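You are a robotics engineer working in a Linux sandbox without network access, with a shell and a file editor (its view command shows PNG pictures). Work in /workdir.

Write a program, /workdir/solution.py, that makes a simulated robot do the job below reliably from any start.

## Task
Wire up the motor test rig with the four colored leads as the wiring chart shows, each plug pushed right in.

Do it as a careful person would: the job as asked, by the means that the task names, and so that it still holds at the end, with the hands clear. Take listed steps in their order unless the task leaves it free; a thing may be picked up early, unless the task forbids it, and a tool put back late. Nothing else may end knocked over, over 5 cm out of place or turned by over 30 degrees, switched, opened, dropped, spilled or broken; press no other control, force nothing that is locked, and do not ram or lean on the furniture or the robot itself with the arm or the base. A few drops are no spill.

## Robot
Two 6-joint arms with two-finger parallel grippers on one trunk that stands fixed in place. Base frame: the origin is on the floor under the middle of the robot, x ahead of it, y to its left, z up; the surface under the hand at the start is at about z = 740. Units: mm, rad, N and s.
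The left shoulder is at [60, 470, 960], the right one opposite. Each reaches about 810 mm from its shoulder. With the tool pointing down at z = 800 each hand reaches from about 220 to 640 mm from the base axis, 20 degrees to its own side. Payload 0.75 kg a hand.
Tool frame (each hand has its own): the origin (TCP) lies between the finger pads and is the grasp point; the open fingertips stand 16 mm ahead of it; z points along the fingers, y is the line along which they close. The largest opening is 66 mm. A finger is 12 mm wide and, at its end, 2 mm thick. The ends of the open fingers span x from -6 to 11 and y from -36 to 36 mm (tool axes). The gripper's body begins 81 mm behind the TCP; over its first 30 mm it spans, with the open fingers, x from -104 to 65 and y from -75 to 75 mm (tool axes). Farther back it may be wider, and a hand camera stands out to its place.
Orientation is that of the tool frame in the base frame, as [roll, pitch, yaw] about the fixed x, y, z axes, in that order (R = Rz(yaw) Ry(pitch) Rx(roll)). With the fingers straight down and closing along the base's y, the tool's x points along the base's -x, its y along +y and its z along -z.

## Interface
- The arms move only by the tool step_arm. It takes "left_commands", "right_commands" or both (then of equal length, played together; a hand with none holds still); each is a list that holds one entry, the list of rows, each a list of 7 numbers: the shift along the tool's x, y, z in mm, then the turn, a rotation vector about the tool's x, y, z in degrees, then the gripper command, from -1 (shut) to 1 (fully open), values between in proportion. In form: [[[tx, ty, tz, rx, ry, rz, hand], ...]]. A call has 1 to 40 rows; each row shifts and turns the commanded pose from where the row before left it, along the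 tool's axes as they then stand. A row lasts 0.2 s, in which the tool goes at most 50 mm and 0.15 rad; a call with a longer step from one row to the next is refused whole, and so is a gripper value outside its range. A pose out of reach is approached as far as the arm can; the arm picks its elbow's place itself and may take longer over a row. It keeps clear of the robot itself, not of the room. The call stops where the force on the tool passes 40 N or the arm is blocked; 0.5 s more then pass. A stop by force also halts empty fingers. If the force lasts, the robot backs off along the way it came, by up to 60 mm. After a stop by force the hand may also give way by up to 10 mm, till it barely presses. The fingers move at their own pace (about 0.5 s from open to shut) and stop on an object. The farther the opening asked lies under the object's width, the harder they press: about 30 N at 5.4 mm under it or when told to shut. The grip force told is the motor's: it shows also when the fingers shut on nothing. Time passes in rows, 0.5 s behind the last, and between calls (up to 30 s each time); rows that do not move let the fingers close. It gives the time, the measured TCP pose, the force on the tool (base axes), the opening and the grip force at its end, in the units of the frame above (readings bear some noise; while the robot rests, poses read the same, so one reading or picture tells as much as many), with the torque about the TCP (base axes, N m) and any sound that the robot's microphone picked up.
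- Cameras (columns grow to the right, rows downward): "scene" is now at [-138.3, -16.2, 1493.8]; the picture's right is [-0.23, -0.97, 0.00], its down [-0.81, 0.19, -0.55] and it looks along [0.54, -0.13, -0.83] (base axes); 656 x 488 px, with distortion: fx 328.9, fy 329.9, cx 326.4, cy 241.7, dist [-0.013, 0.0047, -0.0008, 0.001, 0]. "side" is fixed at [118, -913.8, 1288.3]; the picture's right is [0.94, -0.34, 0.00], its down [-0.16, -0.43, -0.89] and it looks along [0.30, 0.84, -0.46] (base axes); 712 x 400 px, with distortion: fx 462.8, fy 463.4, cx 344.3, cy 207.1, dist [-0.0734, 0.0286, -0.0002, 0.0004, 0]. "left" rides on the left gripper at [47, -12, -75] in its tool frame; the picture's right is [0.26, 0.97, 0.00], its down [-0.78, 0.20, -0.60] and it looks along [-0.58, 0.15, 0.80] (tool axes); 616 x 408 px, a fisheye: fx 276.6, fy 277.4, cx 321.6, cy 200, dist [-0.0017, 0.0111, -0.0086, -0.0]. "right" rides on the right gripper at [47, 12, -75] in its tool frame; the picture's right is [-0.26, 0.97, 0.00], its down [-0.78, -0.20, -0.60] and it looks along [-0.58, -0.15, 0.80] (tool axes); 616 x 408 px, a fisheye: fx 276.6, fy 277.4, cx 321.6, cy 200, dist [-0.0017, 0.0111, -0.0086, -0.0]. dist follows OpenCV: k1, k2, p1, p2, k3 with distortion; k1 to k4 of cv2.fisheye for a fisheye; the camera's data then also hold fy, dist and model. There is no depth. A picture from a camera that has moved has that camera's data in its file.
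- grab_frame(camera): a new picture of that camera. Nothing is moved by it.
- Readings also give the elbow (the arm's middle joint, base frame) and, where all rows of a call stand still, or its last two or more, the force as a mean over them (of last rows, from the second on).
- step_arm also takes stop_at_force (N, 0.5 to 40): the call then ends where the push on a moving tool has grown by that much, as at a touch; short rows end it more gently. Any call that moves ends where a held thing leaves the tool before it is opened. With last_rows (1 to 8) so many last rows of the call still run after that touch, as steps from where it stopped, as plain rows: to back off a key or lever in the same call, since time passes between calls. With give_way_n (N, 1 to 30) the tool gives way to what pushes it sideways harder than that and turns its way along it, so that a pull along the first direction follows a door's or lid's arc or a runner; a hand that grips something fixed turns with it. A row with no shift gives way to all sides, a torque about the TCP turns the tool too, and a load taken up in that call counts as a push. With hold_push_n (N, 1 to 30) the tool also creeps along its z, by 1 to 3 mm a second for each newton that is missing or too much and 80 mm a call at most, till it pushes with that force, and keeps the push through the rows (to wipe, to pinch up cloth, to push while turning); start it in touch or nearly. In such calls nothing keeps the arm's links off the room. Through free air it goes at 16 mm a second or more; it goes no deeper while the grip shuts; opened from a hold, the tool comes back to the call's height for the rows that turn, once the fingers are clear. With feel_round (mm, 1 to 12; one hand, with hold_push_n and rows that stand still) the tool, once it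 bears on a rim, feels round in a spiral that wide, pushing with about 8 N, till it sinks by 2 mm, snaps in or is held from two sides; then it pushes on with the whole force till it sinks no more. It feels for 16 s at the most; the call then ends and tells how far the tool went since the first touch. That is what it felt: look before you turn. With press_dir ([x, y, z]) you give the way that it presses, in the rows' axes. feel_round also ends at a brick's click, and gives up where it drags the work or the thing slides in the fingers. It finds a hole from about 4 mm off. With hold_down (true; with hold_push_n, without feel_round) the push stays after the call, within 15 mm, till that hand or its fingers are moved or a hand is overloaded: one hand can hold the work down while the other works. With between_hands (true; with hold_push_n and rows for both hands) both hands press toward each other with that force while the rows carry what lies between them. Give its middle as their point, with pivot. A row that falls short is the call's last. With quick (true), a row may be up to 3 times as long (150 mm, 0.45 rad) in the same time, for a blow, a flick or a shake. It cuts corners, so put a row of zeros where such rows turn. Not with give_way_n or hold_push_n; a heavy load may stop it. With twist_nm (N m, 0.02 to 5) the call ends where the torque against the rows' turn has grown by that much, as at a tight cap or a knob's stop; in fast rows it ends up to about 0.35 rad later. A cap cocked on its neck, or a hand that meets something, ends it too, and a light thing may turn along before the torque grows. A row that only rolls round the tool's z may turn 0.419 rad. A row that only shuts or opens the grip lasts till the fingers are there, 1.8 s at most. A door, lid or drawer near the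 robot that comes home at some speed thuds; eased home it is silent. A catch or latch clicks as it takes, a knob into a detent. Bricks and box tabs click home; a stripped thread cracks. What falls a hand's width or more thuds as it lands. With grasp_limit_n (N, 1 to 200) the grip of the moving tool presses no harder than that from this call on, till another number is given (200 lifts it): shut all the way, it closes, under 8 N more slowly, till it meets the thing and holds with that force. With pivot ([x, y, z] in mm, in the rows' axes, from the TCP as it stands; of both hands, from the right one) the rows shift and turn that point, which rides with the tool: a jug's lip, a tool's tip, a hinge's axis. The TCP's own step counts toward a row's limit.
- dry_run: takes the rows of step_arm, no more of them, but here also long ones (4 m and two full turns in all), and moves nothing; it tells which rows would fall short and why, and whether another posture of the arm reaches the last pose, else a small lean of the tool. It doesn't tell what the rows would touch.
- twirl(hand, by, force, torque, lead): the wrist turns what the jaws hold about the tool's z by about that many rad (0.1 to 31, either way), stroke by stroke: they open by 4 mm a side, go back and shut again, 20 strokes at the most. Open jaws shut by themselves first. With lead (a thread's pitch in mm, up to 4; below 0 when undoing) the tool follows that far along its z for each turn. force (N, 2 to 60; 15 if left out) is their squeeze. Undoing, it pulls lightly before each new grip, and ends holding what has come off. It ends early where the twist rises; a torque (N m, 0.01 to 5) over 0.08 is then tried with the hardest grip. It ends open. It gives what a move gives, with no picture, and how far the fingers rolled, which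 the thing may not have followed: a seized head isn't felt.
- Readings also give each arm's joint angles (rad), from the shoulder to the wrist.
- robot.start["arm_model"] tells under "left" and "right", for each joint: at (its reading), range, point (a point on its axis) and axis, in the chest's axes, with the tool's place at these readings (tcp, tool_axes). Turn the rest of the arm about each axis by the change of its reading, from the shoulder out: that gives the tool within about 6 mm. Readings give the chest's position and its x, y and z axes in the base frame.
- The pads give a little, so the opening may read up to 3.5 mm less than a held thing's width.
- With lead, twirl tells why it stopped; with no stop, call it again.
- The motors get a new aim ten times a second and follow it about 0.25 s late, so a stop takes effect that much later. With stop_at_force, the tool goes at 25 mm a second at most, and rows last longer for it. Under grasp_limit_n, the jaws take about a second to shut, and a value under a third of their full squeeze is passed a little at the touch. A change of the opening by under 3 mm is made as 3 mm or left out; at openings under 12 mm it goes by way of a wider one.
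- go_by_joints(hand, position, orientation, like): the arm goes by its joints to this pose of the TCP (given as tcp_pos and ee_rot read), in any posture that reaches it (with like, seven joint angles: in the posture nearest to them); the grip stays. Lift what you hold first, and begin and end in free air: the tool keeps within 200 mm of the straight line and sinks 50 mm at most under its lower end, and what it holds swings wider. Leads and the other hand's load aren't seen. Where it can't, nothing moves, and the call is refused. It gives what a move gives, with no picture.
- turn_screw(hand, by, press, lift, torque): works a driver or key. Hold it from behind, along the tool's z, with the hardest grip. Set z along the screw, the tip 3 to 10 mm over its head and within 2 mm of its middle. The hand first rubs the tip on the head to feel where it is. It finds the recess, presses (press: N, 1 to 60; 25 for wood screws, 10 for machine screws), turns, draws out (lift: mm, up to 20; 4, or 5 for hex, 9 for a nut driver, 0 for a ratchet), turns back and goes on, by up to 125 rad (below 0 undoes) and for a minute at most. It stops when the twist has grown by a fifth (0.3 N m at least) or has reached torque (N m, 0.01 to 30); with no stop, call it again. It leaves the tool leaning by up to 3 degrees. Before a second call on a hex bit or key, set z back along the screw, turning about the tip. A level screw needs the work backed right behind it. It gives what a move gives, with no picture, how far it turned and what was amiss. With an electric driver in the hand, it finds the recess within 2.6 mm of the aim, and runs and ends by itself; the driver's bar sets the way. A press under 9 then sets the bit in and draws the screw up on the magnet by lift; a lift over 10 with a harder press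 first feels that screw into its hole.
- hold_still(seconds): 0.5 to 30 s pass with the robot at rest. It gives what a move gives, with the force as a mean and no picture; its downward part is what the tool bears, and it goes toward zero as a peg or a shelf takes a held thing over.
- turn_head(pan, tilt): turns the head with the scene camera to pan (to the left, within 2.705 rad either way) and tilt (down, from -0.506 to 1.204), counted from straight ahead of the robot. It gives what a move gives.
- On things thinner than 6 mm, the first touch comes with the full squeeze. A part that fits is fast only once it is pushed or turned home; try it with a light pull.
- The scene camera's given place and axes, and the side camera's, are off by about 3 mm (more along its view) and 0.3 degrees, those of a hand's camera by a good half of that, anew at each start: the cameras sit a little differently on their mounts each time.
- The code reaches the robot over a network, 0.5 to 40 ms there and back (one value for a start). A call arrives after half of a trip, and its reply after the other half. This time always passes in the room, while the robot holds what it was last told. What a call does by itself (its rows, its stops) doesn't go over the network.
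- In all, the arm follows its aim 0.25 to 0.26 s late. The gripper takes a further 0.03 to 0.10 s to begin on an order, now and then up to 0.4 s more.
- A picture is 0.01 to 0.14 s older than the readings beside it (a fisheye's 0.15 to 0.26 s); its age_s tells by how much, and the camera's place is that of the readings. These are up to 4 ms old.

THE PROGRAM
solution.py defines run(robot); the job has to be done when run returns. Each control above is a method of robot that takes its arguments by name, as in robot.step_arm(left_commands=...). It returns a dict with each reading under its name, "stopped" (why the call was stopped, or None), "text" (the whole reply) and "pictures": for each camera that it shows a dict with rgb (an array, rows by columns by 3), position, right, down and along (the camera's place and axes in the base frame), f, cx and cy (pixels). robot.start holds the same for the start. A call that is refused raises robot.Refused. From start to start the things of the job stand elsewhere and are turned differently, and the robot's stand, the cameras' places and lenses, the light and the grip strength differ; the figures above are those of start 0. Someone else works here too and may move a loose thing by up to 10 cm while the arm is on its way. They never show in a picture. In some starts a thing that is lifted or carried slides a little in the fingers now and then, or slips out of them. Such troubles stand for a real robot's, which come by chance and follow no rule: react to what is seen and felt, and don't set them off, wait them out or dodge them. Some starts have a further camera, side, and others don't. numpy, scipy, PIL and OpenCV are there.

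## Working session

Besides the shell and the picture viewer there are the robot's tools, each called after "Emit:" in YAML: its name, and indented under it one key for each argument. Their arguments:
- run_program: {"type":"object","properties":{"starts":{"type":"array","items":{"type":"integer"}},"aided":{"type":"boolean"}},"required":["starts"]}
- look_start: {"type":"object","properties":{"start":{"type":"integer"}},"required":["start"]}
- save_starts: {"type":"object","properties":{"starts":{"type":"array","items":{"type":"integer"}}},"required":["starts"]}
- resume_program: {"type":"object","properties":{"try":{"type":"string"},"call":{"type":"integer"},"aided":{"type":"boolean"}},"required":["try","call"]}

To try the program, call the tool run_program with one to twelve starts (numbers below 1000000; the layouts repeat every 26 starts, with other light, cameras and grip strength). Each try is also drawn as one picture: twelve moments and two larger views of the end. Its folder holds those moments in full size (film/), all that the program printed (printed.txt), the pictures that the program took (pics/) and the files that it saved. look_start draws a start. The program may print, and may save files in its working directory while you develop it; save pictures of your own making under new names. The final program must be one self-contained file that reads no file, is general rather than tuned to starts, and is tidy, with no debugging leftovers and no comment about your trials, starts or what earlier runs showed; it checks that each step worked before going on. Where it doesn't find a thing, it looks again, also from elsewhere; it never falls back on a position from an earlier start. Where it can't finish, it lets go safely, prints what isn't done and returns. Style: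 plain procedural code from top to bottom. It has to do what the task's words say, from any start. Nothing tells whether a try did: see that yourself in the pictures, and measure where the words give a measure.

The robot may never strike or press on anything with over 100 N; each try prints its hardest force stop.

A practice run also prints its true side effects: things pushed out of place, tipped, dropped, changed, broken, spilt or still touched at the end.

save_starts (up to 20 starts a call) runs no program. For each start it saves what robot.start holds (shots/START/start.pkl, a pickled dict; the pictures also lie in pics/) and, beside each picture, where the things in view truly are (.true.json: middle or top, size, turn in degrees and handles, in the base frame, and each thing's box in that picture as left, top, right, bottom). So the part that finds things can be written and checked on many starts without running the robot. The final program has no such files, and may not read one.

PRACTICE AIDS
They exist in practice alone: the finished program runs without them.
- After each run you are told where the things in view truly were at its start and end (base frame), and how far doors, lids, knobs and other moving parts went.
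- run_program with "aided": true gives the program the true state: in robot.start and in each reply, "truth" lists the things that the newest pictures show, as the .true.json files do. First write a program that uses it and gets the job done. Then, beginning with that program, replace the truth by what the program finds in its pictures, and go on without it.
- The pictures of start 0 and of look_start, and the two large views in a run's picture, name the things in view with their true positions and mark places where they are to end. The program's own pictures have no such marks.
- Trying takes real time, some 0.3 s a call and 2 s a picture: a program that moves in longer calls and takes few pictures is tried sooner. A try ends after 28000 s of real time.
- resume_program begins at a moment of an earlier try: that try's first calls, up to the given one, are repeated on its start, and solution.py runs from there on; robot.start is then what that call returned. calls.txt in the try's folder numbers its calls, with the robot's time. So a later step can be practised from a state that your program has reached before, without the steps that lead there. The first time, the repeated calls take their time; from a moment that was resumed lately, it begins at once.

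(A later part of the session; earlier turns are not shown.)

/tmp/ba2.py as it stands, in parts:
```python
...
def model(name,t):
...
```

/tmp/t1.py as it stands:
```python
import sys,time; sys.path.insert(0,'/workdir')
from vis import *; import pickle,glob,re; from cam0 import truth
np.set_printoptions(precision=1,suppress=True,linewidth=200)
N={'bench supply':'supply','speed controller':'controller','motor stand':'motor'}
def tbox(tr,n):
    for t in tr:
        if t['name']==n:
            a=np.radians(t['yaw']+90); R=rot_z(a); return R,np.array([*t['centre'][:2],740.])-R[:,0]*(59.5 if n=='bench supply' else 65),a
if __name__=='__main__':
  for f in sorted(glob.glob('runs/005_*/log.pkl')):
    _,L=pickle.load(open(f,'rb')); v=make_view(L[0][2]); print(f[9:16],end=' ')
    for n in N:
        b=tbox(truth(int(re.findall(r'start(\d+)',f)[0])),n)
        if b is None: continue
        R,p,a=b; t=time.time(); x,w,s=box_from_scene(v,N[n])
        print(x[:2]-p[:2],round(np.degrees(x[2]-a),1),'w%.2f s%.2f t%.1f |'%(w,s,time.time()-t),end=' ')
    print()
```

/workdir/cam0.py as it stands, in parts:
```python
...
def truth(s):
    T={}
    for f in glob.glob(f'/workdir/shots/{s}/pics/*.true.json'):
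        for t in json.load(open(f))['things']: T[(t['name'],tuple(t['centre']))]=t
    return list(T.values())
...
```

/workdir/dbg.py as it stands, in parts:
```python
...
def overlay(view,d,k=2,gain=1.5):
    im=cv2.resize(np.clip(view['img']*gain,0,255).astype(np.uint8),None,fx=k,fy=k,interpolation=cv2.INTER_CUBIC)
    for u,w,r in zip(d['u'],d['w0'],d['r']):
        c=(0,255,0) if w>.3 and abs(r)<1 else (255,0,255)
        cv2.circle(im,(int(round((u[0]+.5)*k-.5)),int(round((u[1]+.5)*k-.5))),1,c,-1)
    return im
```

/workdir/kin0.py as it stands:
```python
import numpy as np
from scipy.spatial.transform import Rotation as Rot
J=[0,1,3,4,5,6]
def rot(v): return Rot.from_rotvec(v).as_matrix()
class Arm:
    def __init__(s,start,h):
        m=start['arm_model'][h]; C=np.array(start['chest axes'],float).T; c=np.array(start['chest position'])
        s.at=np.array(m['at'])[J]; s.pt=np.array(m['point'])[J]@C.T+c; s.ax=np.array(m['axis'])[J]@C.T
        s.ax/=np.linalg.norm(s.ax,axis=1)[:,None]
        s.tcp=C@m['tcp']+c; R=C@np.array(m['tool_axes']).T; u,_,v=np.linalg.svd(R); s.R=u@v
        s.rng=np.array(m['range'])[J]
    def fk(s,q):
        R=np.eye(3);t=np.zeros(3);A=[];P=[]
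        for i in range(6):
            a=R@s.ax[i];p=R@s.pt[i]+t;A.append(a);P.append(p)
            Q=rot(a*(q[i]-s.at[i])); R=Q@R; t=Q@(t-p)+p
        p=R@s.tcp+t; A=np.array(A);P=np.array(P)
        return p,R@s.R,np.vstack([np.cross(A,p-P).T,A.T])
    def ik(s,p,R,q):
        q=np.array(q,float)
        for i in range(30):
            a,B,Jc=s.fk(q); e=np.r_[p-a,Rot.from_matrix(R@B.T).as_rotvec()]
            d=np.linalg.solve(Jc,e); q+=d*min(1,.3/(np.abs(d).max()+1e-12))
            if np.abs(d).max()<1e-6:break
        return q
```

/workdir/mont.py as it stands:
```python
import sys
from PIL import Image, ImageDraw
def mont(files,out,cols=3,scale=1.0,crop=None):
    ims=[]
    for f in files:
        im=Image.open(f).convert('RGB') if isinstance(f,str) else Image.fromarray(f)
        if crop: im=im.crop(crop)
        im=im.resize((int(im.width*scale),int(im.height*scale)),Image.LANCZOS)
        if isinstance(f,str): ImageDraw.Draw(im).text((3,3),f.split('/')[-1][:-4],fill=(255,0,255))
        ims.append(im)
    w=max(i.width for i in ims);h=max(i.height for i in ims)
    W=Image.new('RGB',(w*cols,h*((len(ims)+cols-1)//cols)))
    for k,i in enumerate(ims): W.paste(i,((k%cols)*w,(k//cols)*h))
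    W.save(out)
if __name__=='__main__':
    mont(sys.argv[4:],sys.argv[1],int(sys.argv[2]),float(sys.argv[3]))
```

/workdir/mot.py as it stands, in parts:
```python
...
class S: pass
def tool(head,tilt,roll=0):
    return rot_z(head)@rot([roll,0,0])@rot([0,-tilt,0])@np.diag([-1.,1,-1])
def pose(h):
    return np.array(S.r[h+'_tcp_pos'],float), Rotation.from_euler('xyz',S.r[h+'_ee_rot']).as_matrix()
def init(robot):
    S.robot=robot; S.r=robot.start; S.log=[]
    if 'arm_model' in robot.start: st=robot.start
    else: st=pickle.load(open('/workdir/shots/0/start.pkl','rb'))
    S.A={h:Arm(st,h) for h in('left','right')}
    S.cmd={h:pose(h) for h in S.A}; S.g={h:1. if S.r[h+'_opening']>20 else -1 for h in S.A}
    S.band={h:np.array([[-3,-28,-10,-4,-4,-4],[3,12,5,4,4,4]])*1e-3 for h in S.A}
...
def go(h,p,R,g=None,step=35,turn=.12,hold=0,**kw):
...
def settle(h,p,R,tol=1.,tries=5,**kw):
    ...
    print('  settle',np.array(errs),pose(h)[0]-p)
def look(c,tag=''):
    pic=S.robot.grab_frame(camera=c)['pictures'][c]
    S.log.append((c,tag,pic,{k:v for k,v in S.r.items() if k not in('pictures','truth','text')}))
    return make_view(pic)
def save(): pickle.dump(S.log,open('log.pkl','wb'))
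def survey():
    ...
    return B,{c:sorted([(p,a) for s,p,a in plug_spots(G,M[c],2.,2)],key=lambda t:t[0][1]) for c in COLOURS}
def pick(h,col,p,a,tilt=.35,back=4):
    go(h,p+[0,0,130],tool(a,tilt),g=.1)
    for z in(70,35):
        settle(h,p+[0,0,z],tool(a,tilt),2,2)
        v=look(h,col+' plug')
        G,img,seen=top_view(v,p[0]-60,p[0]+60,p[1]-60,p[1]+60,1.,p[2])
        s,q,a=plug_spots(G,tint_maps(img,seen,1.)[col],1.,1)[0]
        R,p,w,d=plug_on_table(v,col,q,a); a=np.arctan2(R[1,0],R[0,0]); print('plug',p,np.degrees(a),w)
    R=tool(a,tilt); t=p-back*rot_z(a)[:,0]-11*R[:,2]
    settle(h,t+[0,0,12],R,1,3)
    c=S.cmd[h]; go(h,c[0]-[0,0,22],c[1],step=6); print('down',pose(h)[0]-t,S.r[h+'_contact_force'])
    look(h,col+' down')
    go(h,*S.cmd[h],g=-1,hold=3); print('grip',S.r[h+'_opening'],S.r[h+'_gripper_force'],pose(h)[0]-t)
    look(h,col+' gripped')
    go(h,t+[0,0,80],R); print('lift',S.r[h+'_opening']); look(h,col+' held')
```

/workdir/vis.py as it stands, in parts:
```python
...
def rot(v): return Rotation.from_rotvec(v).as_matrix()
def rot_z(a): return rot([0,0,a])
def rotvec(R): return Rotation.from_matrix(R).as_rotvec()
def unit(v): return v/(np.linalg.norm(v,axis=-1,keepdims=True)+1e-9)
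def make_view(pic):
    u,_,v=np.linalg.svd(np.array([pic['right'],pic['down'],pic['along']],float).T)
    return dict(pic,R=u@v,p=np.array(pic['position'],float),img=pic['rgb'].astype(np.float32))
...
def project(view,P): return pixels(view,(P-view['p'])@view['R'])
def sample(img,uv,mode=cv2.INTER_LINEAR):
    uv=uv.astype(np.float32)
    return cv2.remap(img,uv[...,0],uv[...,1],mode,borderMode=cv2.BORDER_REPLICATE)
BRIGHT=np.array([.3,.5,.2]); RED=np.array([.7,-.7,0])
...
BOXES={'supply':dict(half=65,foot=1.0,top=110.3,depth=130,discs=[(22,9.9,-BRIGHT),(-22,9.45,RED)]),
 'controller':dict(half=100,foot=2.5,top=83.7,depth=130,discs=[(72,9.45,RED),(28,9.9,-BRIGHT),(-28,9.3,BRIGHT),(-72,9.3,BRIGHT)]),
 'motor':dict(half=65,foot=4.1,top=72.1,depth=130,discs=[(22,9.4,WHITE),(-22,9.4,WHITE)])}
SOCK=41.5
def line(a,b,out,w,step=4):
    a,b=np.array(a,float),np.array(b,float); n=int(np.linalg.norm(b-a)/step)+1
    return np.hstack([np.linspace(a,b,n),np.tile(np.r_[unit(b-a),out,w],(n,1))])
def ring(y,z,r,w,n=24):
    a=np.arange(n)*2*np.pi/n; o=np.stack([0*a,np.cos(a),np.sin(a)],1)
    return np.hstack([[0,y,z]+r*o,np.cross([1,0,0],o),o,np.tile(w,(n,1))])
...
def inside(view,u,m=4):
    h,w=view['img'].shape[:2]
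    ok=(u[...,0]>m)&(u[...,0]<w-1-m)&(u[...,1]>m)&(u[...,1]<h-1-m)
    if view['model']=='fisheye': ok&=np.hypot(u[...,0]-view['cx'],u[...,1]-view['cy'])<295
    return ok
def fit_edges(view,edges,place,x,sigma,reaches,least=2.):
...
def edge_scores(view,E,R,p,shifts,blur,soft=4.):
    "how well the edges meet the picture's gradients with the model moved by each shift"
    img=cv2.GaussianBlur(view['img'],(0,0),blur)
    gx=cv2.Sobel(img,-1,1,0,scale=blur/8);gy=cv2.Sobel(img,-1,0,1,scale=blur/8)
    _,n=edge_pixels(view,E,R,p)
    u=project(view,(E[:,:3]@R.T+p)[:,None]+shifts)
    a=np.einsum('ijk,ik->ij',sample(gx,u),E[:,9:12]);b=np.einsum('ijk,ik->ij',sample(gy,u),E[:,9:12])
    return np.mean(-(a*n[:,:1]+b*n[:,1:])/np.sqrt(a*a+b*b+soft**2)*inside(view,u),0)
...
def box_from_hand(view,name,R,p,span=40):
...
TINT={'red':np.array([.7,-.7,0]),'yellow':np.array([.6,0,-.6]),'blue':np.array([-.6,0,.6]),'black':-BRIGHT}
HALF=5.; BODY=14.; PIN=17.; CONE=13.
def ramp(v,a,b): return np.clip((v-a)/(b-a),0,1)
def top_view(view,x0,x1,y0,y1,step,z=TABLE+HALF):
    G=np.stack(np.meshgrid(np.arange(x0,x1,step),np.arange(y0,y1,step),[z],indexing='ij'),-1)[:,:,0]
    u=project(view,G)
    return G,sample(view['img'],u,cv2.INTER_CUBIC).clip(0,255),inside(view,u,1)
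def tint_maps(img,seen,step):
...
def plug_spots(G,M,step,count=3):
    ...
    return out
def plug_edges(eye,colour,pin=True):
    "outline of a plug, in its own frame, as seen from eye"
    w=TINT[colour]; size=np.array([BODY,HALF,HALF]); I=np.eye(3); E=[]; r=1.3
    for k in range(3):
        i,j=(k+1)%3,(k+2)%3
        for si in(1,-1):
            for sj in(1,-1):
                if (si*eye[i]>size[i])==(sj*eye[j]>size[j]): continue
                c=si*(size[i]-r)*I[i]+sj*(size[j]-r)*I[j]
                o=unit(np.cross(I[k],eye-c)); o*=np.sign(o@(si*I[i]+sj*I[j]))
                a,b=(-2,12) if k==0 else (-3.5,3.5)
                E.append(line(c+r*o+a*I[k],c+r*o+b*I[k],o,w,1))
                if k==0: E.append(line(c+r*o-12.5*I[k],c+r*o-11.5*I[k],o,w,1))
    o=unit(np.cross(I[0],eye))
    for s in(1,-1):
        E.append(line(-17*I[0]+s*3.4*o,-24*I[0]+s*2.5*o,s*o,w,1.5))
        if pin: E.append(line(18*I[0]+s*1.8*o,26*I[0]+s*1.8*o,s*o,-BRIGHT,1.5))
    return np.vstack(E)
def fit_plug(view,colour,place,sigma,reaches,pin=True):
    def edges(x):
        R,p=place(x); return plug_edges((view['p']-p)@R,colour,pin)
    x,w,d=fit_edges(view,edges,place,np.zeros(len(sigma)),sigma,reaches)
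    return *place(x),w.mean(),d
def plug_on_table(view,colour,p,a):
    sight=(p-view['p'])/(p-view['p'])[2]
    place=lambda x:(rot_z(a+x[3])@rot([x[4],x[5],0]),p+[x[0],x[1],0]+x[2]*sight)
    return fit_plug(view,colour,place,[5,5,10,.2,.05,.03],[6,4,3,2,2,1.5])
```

Emit:
run_program:
  starts: [19]

```text
start 19: the program ran to its end; ended at 110 s after 245 calls; force stops 0; side effects: none; picture: runs/008_start19/film.png
truly, at the start (base frame, mm): red lead middle [341.0, 180.0, 743.0]; red plug middle [446.0, 232.0, 745.0], turned -86.0 degrees; red plug middle [452.0, 143.0, 745.0], turned -86.0 degrees; black lead middle [264.0, -73.0, 743.0]; black plug middle [350.0, 6.0, 745.0], turned -69.0 degrees; black plug middle [381.0, -77.0, 746.0], turned -71.0 degrees; yellow lead middle [360.0, 333.0, 743.0]; yellow plug middle [475.0, 359.0, 745.0], turned -100.0 degrees; yellow plug middle [459.0, 270.0, 745.0], turned -100.0 degrees; blue lead middle [374.0, -116.0, 743.0]; blue plug middle [429.0, -12.0, 745.0], turned -51.0 degrees; blue plug middle [486.0, -82.0, 745.0], turned -51.0 degrees; bench supply middle [611.0, 304.0, 796.0], turned -100.0 degrees; speed controller middle [599.0, 102.0, 789.0], turned -90.0 degrees; distance sensor middle [468.0, 575.0, 763.0], turned -90.0 degrees; motor stand middle [614.0, -114.0, 806.0], turned -94.0 degrees
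truly, at the end (base frame, mm): red lead middle [341.0, 180.0, 743.0]; red plug middle [446.0, 232.0, 745.0], turned -86.0 degrees; red plug middle [452.0, 143.0, 745.0], turned -86.0 degrees; black lead middle [264.0, -73.0, 743.0]; black plug middle [350.0, 6.0, 745.0], turned -69.0 degrees; black plug middle [381.0, -77.0, 746.0], turned -71.0 degrees; yellow lead middle [360.0, 333.0, 743.0]; yellow plug middle [475.0, 359.0, 745.0], turned -100.0 degrees; yellow plug middle [459.0, 270.0, 745.0], turned -100.0 degrees; blue lead middle [374.0, -116.0, 743.0]; blue plug middle [429.0, -12.0, 745.0], turned -51.0 degrees; blue plug middle [486.0, -82.0, 745.0], turned -51.0 degrees; motor stand middle [614.0, -114.0, 806.0], turned -94.0 degrees; speed controller middle [599.0, 102.0, 789.0], turned -90.0 degrees; rover controller middle [339.0, 603.0, 749.0], turned -98.0 degrees; distance sensor middle [468.0, 575.0, 763.0], turned -90.0 degrees
truly, parts that move: motor pinion turns from 0 (shut) to 360 (open) degrees: 0 at the start, 0 to 0 on the way, 0 at the end
```

```bash
cd /workdir; cat > /tmp/bl.py <<'E'
import sys,time; sys.path.insert(0,'/workdir'); sys.path.insert(0,'/tmp')
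from t1 import *
from kin0 import Arm,J
np.set_printoptions(linewidth=220)
f=sorted(glob.glob('runs/*_start19/log.pkl'))[-1]
L=pickle.load(open(f,'rb')); A=Arm(pickle.load(open('shots/19/start.pkl','rb')),'right')
R,p,a=tbox(truth(19),'motor stand'); O=[]
for c,tag,pic,rd in L[1:]:
    v=make_view(pic); Q,q,w,sc,d=box_from_hand(v,tag,R,p)
    tp=np.array(rd['right_tcp_pos']); tR=Rotation.from_euler('xyz',rd['right_ee_rot']).as_matrix()
    qm=A.ik(tp,tR,np.array(rd['right_joint angles'])[J]); E=R@Q.T; s=np.array([0,0,41.5])
    qt=A.ik(E@(tp-q)+p,E@tR,qm); O.append((qm,qt,w,(q+Q@s)-(p+R@s),np.degrees(rotvec(E))))
qm=np.array([o[0] for o in O]);qt=np.array([o[1] for o in O]); off=np.array([o[3] for o in O]); ro=np.array([o[4] for o in O])
print(np.min([o[2] for o in O]))
for j in range(6):
    s=slice(20*j,20*j+20); print(j,'motor',((qm[s,j]-qm[20*j,j])*1e3).round().astype(int)); print('  true-motor',((qt-qm)[s,j]*1e3).round().astype(int))
    for k in range(3): print('     off','xyz'[k],off[s,k].round(0).astype(int))
E
python3 /tmp/bl.py
```

```text
0.9537037037037037
0 motor [  0   6  13  22  25  26  18  12   7   0  -5 -11 -16 -21 -25 -23 -19 -16  -8  -3]
  true-motor [30 28 29 31 29 32 33 33 32 32 34 34 34 34 33 28 30 33 29 28]
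     off x [2 1 2 2 1 2 3 2 3 3 3 3 3 3 3 2 2 2 2 2]
     off y [-15 -14 -14 -14 -15 -16 -16 -16 -16 -16 -16 -15 -16 -16 -16 -14 -14 -15 -14 -14]
     off z [-10 -10  -9 -10 -10 -10 -10 -10 -10 -10 -10  -9 -10 -10  -9 -10  -9 -10  -9  -9]
1 motor [  0   6  19  26  34  35  35  34  34  33  26  17   7   0 -11 -11 -11 -12 -12 -10]
  true-motor [-17 -17 -17 -14 -20 -13 -13 -14 -15 -11 -10 -11 -10  -7  -8 -13 -12 -11 -12 -12]
     off x [2 3 3 2 3 3 3 3 3 4 4 3 3 3 2 2 2 2 2 2]
     off y [-15 -15 -16 -16 -16 -16 -15 -15 -15 -15 -13 -15 -15 -15 -14 -15 -15 -15 -16 -15]
     off z [-11 -11 -12 -11 -13 -10  -9 -10 -10  -9  -6  -8  -8  -6  -8 -10 -10 -10 -10 -11]
2 motor [  0  12  20  29  37  37  35  30  17   2  -2 -10 -23 -37 -38 -37 -30 -23 -13  -3]
  true-motor [17 15 17 11 17 16 16 19 19 18 19 16 26 25 20 17 13 14 14 15]
     off x [2 2 2 2 2 3 3 3 3 3 3 3 2 2 3 1 1 2 2 2]
     off y [-15 -16 -15 -17 -15 -15 -15 -15 -14 -15 -14 -14 -14 -14 -13 -15 -16 -15 -15 -15]
     off z [-10 -10 -10 -12 -10 -10 -10  -9  -9  -8  -9  -9  -9  -9  -9 -10 -10 -10 -10 -10]
3 motor [  0  13  25  42  62  49  35  14  12  -9 -26 -38 -60 -64 -84 -81 -61 -44 -30 -10]
  true-motor [-49 -52 -49 -51 -60 -46 -43 -43 -52 -45 -44 -50 -51 -45 -47 -53 -54 -56 -53 -46]
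     off x [2 2 1 1 1 3 3 3 3 3 3 3 4 3 4 2 2 2 1 2]
     off y [-15 -15 -15 -15 -15 -15 -16 -15 -15 -15 -15 -15 -15 -16 -16 -15 -15 -15 -15 -15]
     off z [-10 -11 -10 -10 -11  -9  -9  -9 -10 -10  -9 -10  -9  -9  -9  -9 -10 -10 -11 -10]
4 motor [  0  10  21  38  50  50  41  19   5  -7 -24 -40 -56 -66 -80 -78 -66 -52 -38 -22]
  true-motor [-31 -32 -33 -34 -39 -32 -27 -30 -28 -30 -24 -27 -24 -22 -21 -19 -35 -33 -34 -28]
     off x [2 2 1 2 2 3 2 2 3 3 4 3 4 4 3 2 2 3 2 2]
     off y [-16 -15 -17 -16 -16 -14 -15 -15 -14 -14 -12 -12 -13 -13 -13 -15 -16 -16 -16 -16]
     off z [-10 -10 -10 -10 -10  -9 -10  -9  -9  -9  -9 -10  -9  -9 -10 -10 -10 -10 -10 -10]
5 motor [  0  16  28  46  70  49  36  25  14  -4 -25 -36 -48 -62 -80 -74 -55 -40 -24 -17]
  true-motor [19 27 26 36 24 31 34 43 32 44 34 43 38 33 39 31 23 28 37 29]
     off x [2 2 2 2 2 3 2 3 2 3 2 3 3 2 2 2 2 2 3 2]
     off y [-17 -15 -16 -15 -16 -15 -15 -15 -15 -14 -14 -14 -15 -15 -15 -15 -16 -16 -16 -16]
     off z [ -9 -10 -10 -10 -10 -10 -10 -10 -10 -10 -10  -9 -10 -10 -10 -10 -10 -10 -10 -10]
```

```bash
cd /workdir
cat > /tmp/pc.py <<'E'
import sys,time; sys.path.insert(0,'/workdir'); sys.path.insert(0,'/tmp')
from t1 import *
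from mont import mont
D=pickle.load(open('/tmp/D.pkl','rb')); I=[]
for s,c,tag,v,(R,p),_,_,_,_,rd in D:
    Q,q,w,sc,d=box_from_hand(v,tag,R,p)
    if w<.6: continue
    v=dict(v,R=R@Q.T@v['R'],p=R@Q.T@(v['p']-q)+p)
    for t in truth(s):
        if 'plug' not in t['name']: continue
        P=np.array(t['centre']); a=np.radians(t['yaw']+90); col=t['name'].split()[0]; u=project(v,P+np.outer([-35,35],rot_z(a)[:,0]))
        e=unit(P-v['p'])
        if not inside(v,u,6).all() or np.linalg.norm(P-v['p'])>200 or e[2]>-.8: continue
        G,img,seen=top_view(v,P[0]-60,P[0]+60,P[1]-60,P[1]+60,1.)
        sc,q2,a2=plug_spots(G,tint_maps(img,seen,1.)[col],1.,1)[0]
        R2,q3,w,d=plug_on_table(v,col,q2,a2)
        if w<.6: continue
        print(s,col,'dz %.1f w %.2f'%(q3[2]-745.5,w),(q3-P)@rot_z(a),end=' | ')
        q3=v['p']+(q3-v['p'])*(745.5-v['p'][2])/(q3[2]-v['p'][2])
        X,Y=np.meshgrid(np.arange(-40,40,.125),np.arange(-10,10,.125))
        im=sample(v['rgb'],project(v,np.stack([X,Y,0*X],-1)@R2.T+q3),cv2.INTER_CUBIC); im[:8,::40]=255; im[:16,320]=255; I.append(im)
mont(I[:12],'v/a.png',2,1)
E
python3 /tmp/pc.py
```

```text
2 red dz 4.4 w 0.72 [-2.5 -2.2  4.9] | 2 red dz 4.5 w 0.70 [-2.3 -2.1  5. ] | 2 blue dz 0.5 w 0.69 [-1.8 -1.6  1. ] | 7 blue dz 5.4 w 0.81 [-1.8  4.7  4.9] | 13 yellow dz 7.0 w 0.77 [-5.6 -2.7  7.5] | 13 red dz 9.4 w 0.84 [-7.1 -0.2  9.9] | 13 red dz 4.8 w 0.62 [-5.2 -2.7  5.3] | 13 blue dz 2.5 w 0.93 [-3.1  0.8  3. ] | 13 red dz 14.6 w 0.74 [-4.4  3.2 15.1] | 13 blue dz -1.4 w 0.89 [ 0.4 -1.  -0.9] | 13 black dz 4.0 w 0.60 [ 0.2 -0.6  4.5] | 13 black dz 3.9 w 0.81 [-5.7 -0.1  4.4] | 19 yellow dz 5.8 w 0.83 [-4.7 -1.3  6.3] | 19 blue dz 4.9 w 0.82 [-4.8  0.8  5.4] | 19 blue dz -1.0 w 0.62 [-0.8 -2.  -0.5] | 
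```

View /workdir/v/a.png

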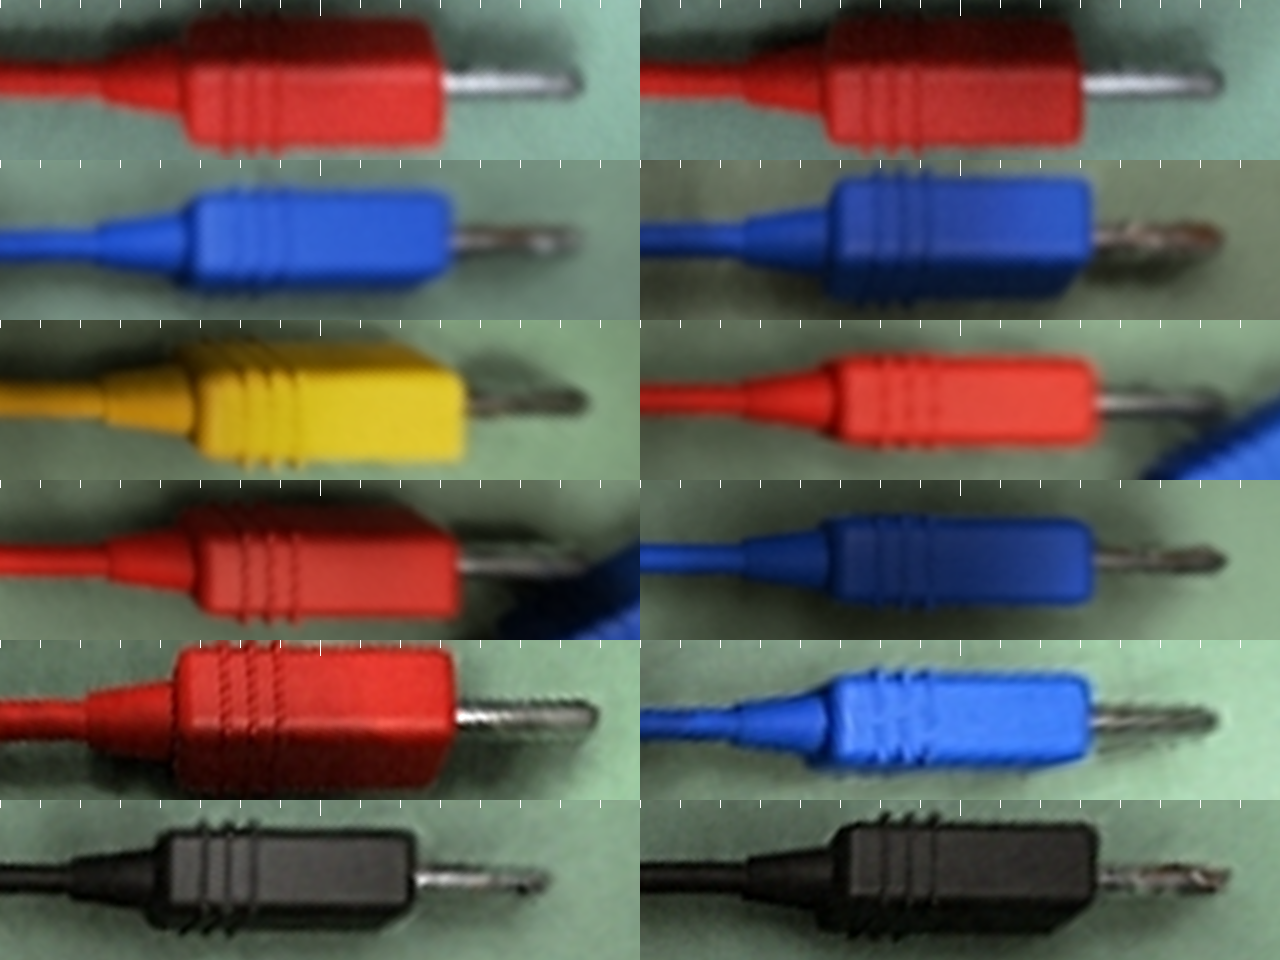

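```bash
cd /workdir; python3 - <<'E'
s=open('vis.py').read()
s=s.replace("HALF=5.; BODY=14.; PIN=17.; CONE=13.","HALF=5.5; BODY=15.; PIN=18.; CONE=12.")
a=s.index("def plug_edges"); b=s.index("def fit_plug")
s=s[:a]+'''def plug_edges(eye,colour,pin=True):
    "outline of a plug, in its own frame, as seen from eye"
    w=TINT[colour]; size=np.array([BODY,HALF,HALF]); I=np.eye(3); E=[]; r=1.5
    for k in range(3):
        i,j=(k+1)%3,(k+2)%3
        for si in(1,-1):
            for sj in(1,-1):
                if (si*eye[i]>size[i])==(sj*eye[j]>size[j]): continue
                c=si*(size[i]-r)*I[i]+sj*(size[j]-r)*I[j]
                o=unit(np.cross(I[k],eye-c)); o*=np.sign(o@(si*I[i]+sj*I[j]))
                if k==0: E.append(line(c+r*o-2*I[k],c+r*o+13*I[k],o,w,1))
                elif c[0]>0: E.append(line(c+r*o-3.5*I[k],c+r*o+3.5*I[k],o,w,.7))
                elif k==2: E.append(line(c+r*o-3*I[k],c+r*o+3*I[k],o,w,1))
    o=unit(np.cross(I[0],eye)); slant=np.hypot(eye[1],eye[2])/max(-eye[0]+25,1)
    for s in(1,-1):
        E.append(line(-18*I[0]+s*3.75*o,-26*I[0]+s*2.7*o,s*o,w,1))
        if pin: E.append(line(min(17+4/slant,27)*I[0]+s*1.9*o,30*I[0]+s*1.9*o,s*o,-BRIGHT,1))
    if pin:
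        c=(BODY+PIN-1.6)*I[0]; f=unit(np.cross(o,eye-c)); f*=np.sign(f[0])
        for a in np.linspace(-.7,.7,7):
            n=f*np.cos(a)+o*np.sin(a); E.append(np.r_[c+1.6*n,o*np.cos(a)-f*np.sin(a),n,-BRIGHT][None])
    return np.vstack(E)
'''+s[b:]
s+='''def plug_in_hand(view,colour,tcp,T,R0,p0):
    def place(x): return T@R0@rot(x[3:]),tcp+T@(p0+x[:3])
    R,p,w,d=fit_plug(view,colour,place,[4,2,3,.01,.08,.015],[8,6,4,3,2,2,1.5])
    return T.T@R,T.T@(p-tcp),w,d
'''
open('vis.py','w').write(s)
E
cat > /tmp/ih.py <<'E'
import sys,time; sys.path.insert(0,'/workdir'); sys.path.insert(0,'/tmp')
from t1 import *
from mont import mont; from dbg import *; from mot import tool
np.set_printoptions(precision=2)
L=pickle.load(open('runs/006_start0/log.pkl','rb'));I=[]
T0=tool(0,.35); R0=T0.T; p0=T0.T@np.array([4+3.8,0,-13.3])
for c,tag,pic,rd in L[3:10]:
    v=make_view(pic); tp=np.array(rd['right_tcp_pos']); T=Rotation.from_euler('xyz',rd['right_ee_rot']).as_matrix()
    R,p,w,d=plug_in_hand(v,'blue',tp,T,R0,p0)
    print(tag,p,np.degrees(rotvec(R0.T@R)),'tip',p+33*R[:,0],round(w,2),d['cov'][:3],np.degrees(d['cov'][3:]))
    I.append(overlay(v,d,5,1.6)[400:1250,1350:1850])
mont([I[i] for i in(0,2,3,5,6)],'v/a.png',5,.75)
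E
python3 /tmp/ih.py
```

```text
blue down [-0.06 -1.64 19.46] [-0.04 -0.77 -0.84] tip [-31.21  -2.12  30.35] 0.72 [0.52 0.26 1.48] [0.56 1.43 0.27]
blue gripped [-0.82 -1.16 15.9 ] [0.   0.78 0.86] tip [-31.66  -0.67  27.63] 0.6 [0.86 0.2  1.35] [0.56 0.84 0.3 ]
blue held [-1.77 -1.51 16.25] [0.01 2.5  0.39] tip [-32.25  -1.28  28.9 ] 0.55 [0.94 0.26 1.79] [0.56 2.39 0.54]
motor [-1.03 -1.22 16.35] [-0.04  0.78  0.68] tip [-31.87  -0.82  28.08] 0.49 [0.78 0.24 1.3 ] [0.56 0.99 0.32]
motor [ 0.53 -1.58 15.38] [-0.   -2.75 -0.26] tip [-30.97  -1.73  25.2 ] 0.53 [0.7  0.24 1.19] [0.56 0.97 0.38]
motor [-0.01 -0.98 15.31] [-0.01  0.49  0.71] tip [-30.91  -0.57  26.89] 0.49 [1.27 0.36 1.94] [0.56 0.83 0.34]
motor [-1.32 -0.96 17.02] [-0.03  0.94  0.65] tip [-32.13  -0.59  28.85] 0.47 [0.82 0.26 1.38] [0.57 1.36 0.42]
```

View /workdir/v/a.png

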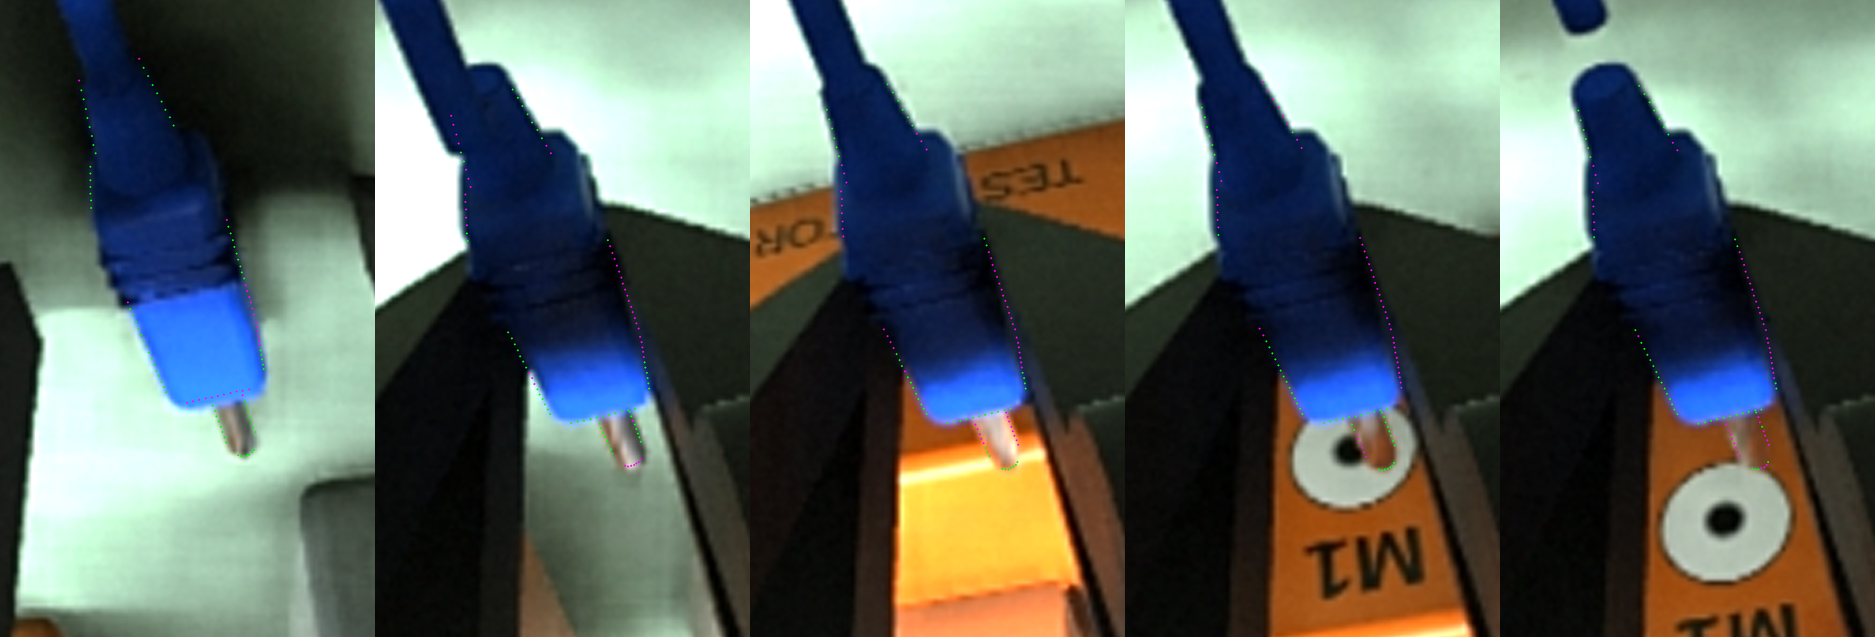

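```bash
cd /workdir; cat >> vis.py <<'E'
def socket_from_hand(view,name,k,R,s,span=12):
    y,r,w=BOXES[name]['discs'][k]
    E=ring(0,0,r,w,48)
    if w[1]>0: E=np.vstack([E,ring(0,0,2.3,-BRIGHT,12)])
    G=np.stack(np.meshgrid([0],np.arange(-span,span+.1,.7),np.arange(-span,span+.1,.7)),-1).reshape(-1,3)@R.T
    sc=edge_scores(view,E,R,s,G,1.2,2.); s=s+G[np.argmax(sc)]
    sight=(s-view['p'])/((s-view['p'])@R[:,0])
    place=lambda x:(R,s+R[:,1:]@x[:2]+sight*x[2])
    x,w,d=fit_edges(view,lambda x:E,place,np.zeros(3),[3,3,2],[3,2,1.5])
    return place(x)[1],w.mean(),sc.max(),d
E
python3 - <<'E'
s=open('mot.py').read()
s=s.replace("def look(c,tag=''):\n","def look(c,tag=''):\n    S.r=S.robot.hold_still(seconds=.5)\n")
s=s[:s.index("def pick(")]+'''def pick(h,col,p,a,tilt=.35,back=5):
    go(h,p+[0,0,130],tool(a,tilt),g=.1)
    for z in(70,35):
        settle(h,p+[0,0,z],tool(a,tilt),2,2)
        v=look(h,col+' plug')
        G,img,seen=top_view(v,p[0]-60,p[0]+60,p[1]-60,p[1]+60,1.,p[2])
        s,q,a=plug_spots(G,tint_maps(img,seen,1.)[col],1.,1)[0]
        R,p,w,d=plug_on_table(v,col,q,a); a=np.arctan2(R[1,0],R[0,0]); print('plug',p,np.degrees(a),w)
    R=tool(a,tilt); t=p-(back+3.8)*rot_z(a)[:,0]+[0,0,13.3]
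    settle(h,t+[0,0,8],R,1,3)
    c=S.cmd[h]; go(h,c[0]-[0,0,20],c[1],step=3,stop_at_force=5); print('down',pose(h)[0]-t,S.r[h+'_contact_force'])
    go(h,*S.cmd[h],g=-1,hold=3); print('grip',S.r[h+'_opening'],S.r[h+'_gripper_force'],pose(h)[0]-t)
    tp,T=pose(h); R0=T.T@rot_z(a); p0=T.T@(p-tp)
    go(h,t+[0,0,80],R); print('lift',S.r[h+'_opening']); v=look(h,col+' held')
    R1,p1,w,d=plug_in_hand(v,col,*pose(h),R0,p0); print('held',p0,p1,np.degrees(rotvec(R0.T@R1)),w)
    return R1,p1
def line_up(h,name,k,B,Rh,ph):
    R,o,a=B[name]; s=np.array([0,BOXES[name]['discs'][k][0],SOCK])
    go(h,o+R@(s+[-95,0,100]),R@Rh.T); v=look(h,name)
    R,o,w,sc,d=box_from_hand(v,name,R,o); print('box',w,sc,o-B[name][1],np.degrees(rotvec(R@B[name][0].T)))
    s=o+R@s; T=R@Rh.T; tip=ph+33*Rh[:,0]
    for gap in(12,6,6):
        settle(h,s-gap*R[:,0]-T@tip,T,.8,3); v=look(h,'socket')
        s2,w,sc,d=socket_from_hand(v,name,k,R,s); print('socket',(s2-s)@R,w,sc); s=s2
    return R,s,T,tip
'''
open('mot.py','w').write(s)
E
cat > solution.py <<'E'
import sys; sys.path.insert(0,'/workdir')
from mot import *
def run(robot):
    init(robot); B,P=survey(); h='right'
    Rh,ph=pick(h,'blue',*P['blue'][0])
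    R,s,T,tip=line_up(h,'motor',0,B,Rh,ph)
    pickle.dump((R,s,T,tip,Rh,ph,S.cmd,S.band),open('state.pkl','wb'))
    for i in range(22):
        c=S.cmd[h]; go(h,c[0]+R[:,0]*2,c[1],hold=2)
        p,Q=pose(h); print(i,(p+Q@tip-s)@R,np.array(S.r[h+'_contact_force'])@R,S.r[h+'_opening'],[l for l in S.r['text'].split('\n') if 'ound' in l or 'lick' in l])
        if i%3==0: look(h,'push')
        if S.r['stopped']: break
    look(h,'push')
    go(h,*S.cmd[h],g=-.2,hold=2); look(h,'open')
    p,Q=pose(h); go(h,p+[0,0,40]-R[:,0]*20,Q); look(h,'after')
    save()
E
```

```text
(no output)
```

Emit:
run_program:
  starts: [0]

```text
start 0: the program ran to its end; ended at 78 s after 83 calls; force stops 0; side effects: none; picture: runs/009_start0/film.png
truly, at the start (base frame, mm): red lead middle [295.0, -43.0, 744.0]; red plug middle [400.0, 11.0, 745.0], turned -85.0 degrees; red plug middle [407.0, -79.0, 745.0], turned -85.0 degrees; black lead middle [343.0, -412.0, 743.0]; black plug middle [441.0, -349.0, 745.0], turned -80.0 degrees; black plug middle [458.0, -437.0, 745.0], turned -80.0 degrees; yellow lead middle [312.0, 26.0, 743.0]; yellow plug middle [426.0, 53.0, 745.0], turned -99.0 degrees; yellow plug middle [412.0, -36.0, 745.0], turned -99.0 degrees; blue lead middle [359.0, -179.0, 743.0]; blue plug middle [459.0, -117.0, 745.0], turned -81.0 degrees; blue plug middle [473.0, -206.0, 745.0], turned -81.0 degrees; bench supply middle [590.0, 99.0, 796.0], turned -89.0 degrees; speed controller middle [584.0, -95.0, 789.0], turned -90.0 degrees; motor stand middle [630.0, -294.0, 806.0], turned -84.0 degrees; distance sensor middle [468.0, 375.0, 763.0], turned -90.0 degrees
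truly, at the end (base frame, mm): red lead middle [295.0, -43.0, 744.0]; red plug middle [400.0, 11.0, 745.0], turned -85.0 degrees; red plug middle [407.0, -79.0, 745.0], turned -85.0 degrees; black lead middle [343.0, -412.0, 743.0]; black plug middle [441.0, -349.0, 745.0], turned -80.0 degrees; black plug middle [458.0, -437.0, 745.0], turned -80.0 degrees; yellow lead middle [312.0, 26.0, 743.0]; yellow plug middle [426.0, 53.0, 745.0], turned -99.0 degrees; yellow plug middle [412.0, -36.0, 745.0], turned -99.0 degrees; blue lead middle [412.0, -230.0, 743.0]; blue plug middle [462.0, -117.0, 745.0], turned -51.0 degrees; blue plug middle [549.0, -248.0, 745.0], turned -81.0 degrees; motor stand middle [642.0, -292.0, 806.0], turned -92.0 degrees; speed controller middle [584.0, -95.0, 789.0], turned -90.0 degrees; rover controller middle [339.0, 403.0, 749.0], turned -98.0 degrees; gear motor middle [338.0, 498.0, 751.0], turned -175.0 degrees
  settle [1.3] [ 1.1 -0.3  0.7]
plug [ 473.6 -212.7  738.5] 9.278195727679377 0.9074074074074074
  settle [1.5] [-0.1 -1.3 -0.8]
plug [ 474.  -214.3  741.7] 8.841560609542473 0.9615384615384616
  settle [1.1 0.8] [-0.7 -0.3 -0.5]
  stopped: stopped in row 6 (right hand): the force on the tool changed by as much as was asked; the commanded pose now lies on the row's line, as far along as the tool got
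down [-0.1  0.3  3.2] [-0.6, 0.4, -1.6]
grip 9.9 30.0 [-0.8  0.2  3.2]
lift 9.9
held [-3.3 -0.3 18.8] [-4.  -1.1 19.6] [-0.   0.1  0.5] 0.5287573368723532
box 0.3781681481866823 0.42190213779363045 [-3.  25.9 -5.8] [-0.9  1.3 -1.7]
  settle [2.4 1.4 1.1] [-0.7 -0.3 -0.8]
socket [  0.   -9.8 -12.1] 0.28292368832149895 0.22643432637853333
  settle [0.9 0.8 0.3] [0.  0.3 0. ]
socket [ -0.1  -7.3 -10. ] 0.27562095657188845 0.5262825793376327
  settle [1.4 0.9 1.2] [ 0.9 -0.1  0.9]
socket [-0.2 -7.2 -9.8] 0.403325182544961 0.5404639789607188
0 [-2.5  7.4 12.9] [-4.5 -1.9  0.2] 9.9 []
1 [-0.3  7.6 15.3] [-4.8 -2.1  0.7] 9.9 []
2 [ 3.1  8.4 18. ] [-4.7 -2.4  0.5] 9.9 []
3 [ 4.9  7.9 18.3] [-6.  -2.6  1.4] 9.9 []
4 [ 6.   8.6 18.1] [-9.  -2.7  4. ] 9.9 []
5 [ 6.1  8.7 17.9] [-15.5  -2.8   5.8] 9.9 []
6 [ 6.4  9.  16.6] [-19.2  -4.6   7.5] 9.9 []
7 [ 6.6  9.2 14.3] [-20.4  -4.2   6.8] 9.9 []
8 [ 6.7  9.2 13.3] [-21.8  -4.1   6.3] 9.9 []
9 [ 7.1  9.4 10.7] [-23.4  -5.6   5.6] 9.9 []
10 [7.7 9.5 8.9] [-25.   -5.6   4.2] 9.9 []
11 [8.4 9.5 6.9] [-25.3  -4.9   3.8] 9.9 []
12 [9.  9.6 4.7] [-25.6  -5.3   3.3] 9.9 []
13 [10.  10.   3.8] [-26.3  -4.9   2.5] 9.9 []
14 [12.1 11.2  3.7] [-25.1  -2.8   0.2] 9.9 []
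15 [13.4 12.   3.2] [-26.   -3.9   2.3] 9.9 []
16 [15.5 13.2  3.3] [-26.   -2.9   0.1] 9.9 []
17 [19.3 15.   3.9] [-19.6  -0.7  -1.9] 9.9 []
18 [21.6 15.8  4.7] [-20.4  -0.7  -0.6] 9.9 []
19 [24.2 16.2  5.3] [-20.1  -1.   -0.2] 9.9 []
20 [26.8 17.1  5.7] [-21.5  -0.5   0.3] 9.9 []
21 [28.6 17.7  6. ] [-21.2  -0.    0.5] 9.9 []
```

```bash
cd /workdir; d=$(ls -d runs/*_start0|tail -1); cat $d/printed.txt | cut -c1-170 | head -32; python3 -c "
import pickle
from mont import mont
L=pickle.load(open('$d/log.pkl','rb'))
print([l[1] for l in L])
I=[l[2]['rgb'] for l in L[4:]]
mont([i[70:290,240:400] for i in I],'v/a.png',8,1.5)
"
```

```text
  settle [1.3] [ 1.1 -0.3  0.7]
plug [ 473.6 -212.7  738.5] 9.278195727679377 0.9074074074074074
  settle [1.5] [-0.1 -1.3 -0.8]
plug [ 474.  -214.3  741.7] 8.841560609542473 0.9615384615384616
  settle [1.1 0.8] [-0.7 -0.3 -0.5]
  stopped: stopped in row 6 (right hand): the force on the tool changed by as much as was asked; the commanded pose now lies on the row's line, as far along as the tool g
down [-0.1  0.3  3.2] [-0.6, 0.4, -1.6]
grip 9.9 30.0 [-0.8  0.2  3.2]
lift 9.9
held [-3.3 -0.3 18.8] [-4.  -1.1 19.6] [-0.   0.1  0.5] 0.5287573368723532
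box 0.3781681481866823 0.42190213779363045 [-3.  25.9 -5.8] [-0.9  1.3 -1.7]
  settle [2.4 1.4 1.1] [-0.7 -0.3 -0.8]
socket [  0.   -9.8 -12.1] 0.28292368832149895 0.22643432637853333
  settle [0.9 0.8 0.3] [0.  0.3 0. ]
socket [ -0.1  -7.3 -10. ] 0.27562095657188845 0.5262825793376327
  settle [1.4 0.9 1.2] [ 0.9 -0.1  0.9]
socket [-0.2 -7.2 -9.8] 0.403325182544961 0.5404639789607188
0 [-2.5  7.4 12.9] [-4.5 -1.9  0.2] 9.9 []
1 [-0.3  7.6 15.3] [-4.8 -2.1  0.7] 9.9 []
2 [ 3.1  8.4 18. ] [-4.7 -2.4  0.5] 9.9 []
3 [ 4.9  7.9 18.3] [-6.  -2.6  1.4] 9.9 []
4 [ 6.   8.6 18.1] [-9.  -2.7  4. ] 9.9 []
5 [ 6.1  8.7 17.9] [-15.5  -2.8   5.8] 9.9 []
6 [ 6.4  9.  16.6] [-19.2  -4.6   7.5] 9.9 []
7 [ 6.6  9.2 14.3] [-20.4  -4.2   6.8] 9.9 []
8 [ 6.7  9.2 13.3] [-21.8  -4.1   6.3] 9.9 []
9 [ 7.1  9.4 10.7] [-23.4  -5.6   5.6] 9.9 []
10 [7.7 9.5 8.9] [-25.   -5.6   4.2] 9.9 []
11 [8.4 9.5 6.9] [-25.3  -4.9   3.8] 9.9 []
12 [9.  9.6 4.7] [-25.6  -5.3   3.3] 9.9 []
13 [10.  10.   3.8] [-26.3  -4.9   2.5] 9.9 []
14 [12.1 11.2  3.7] [-25.1  -2.8   0.2] 9.9 []
['survey', 'blue plug', 'blue plug', 'blue held', 'motor', 'socket', 'socket', 'socket', 'push', 'push', 'push', 'push', 'push', 'push', 'push', 'push', 'push', 'open', 'after']
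```

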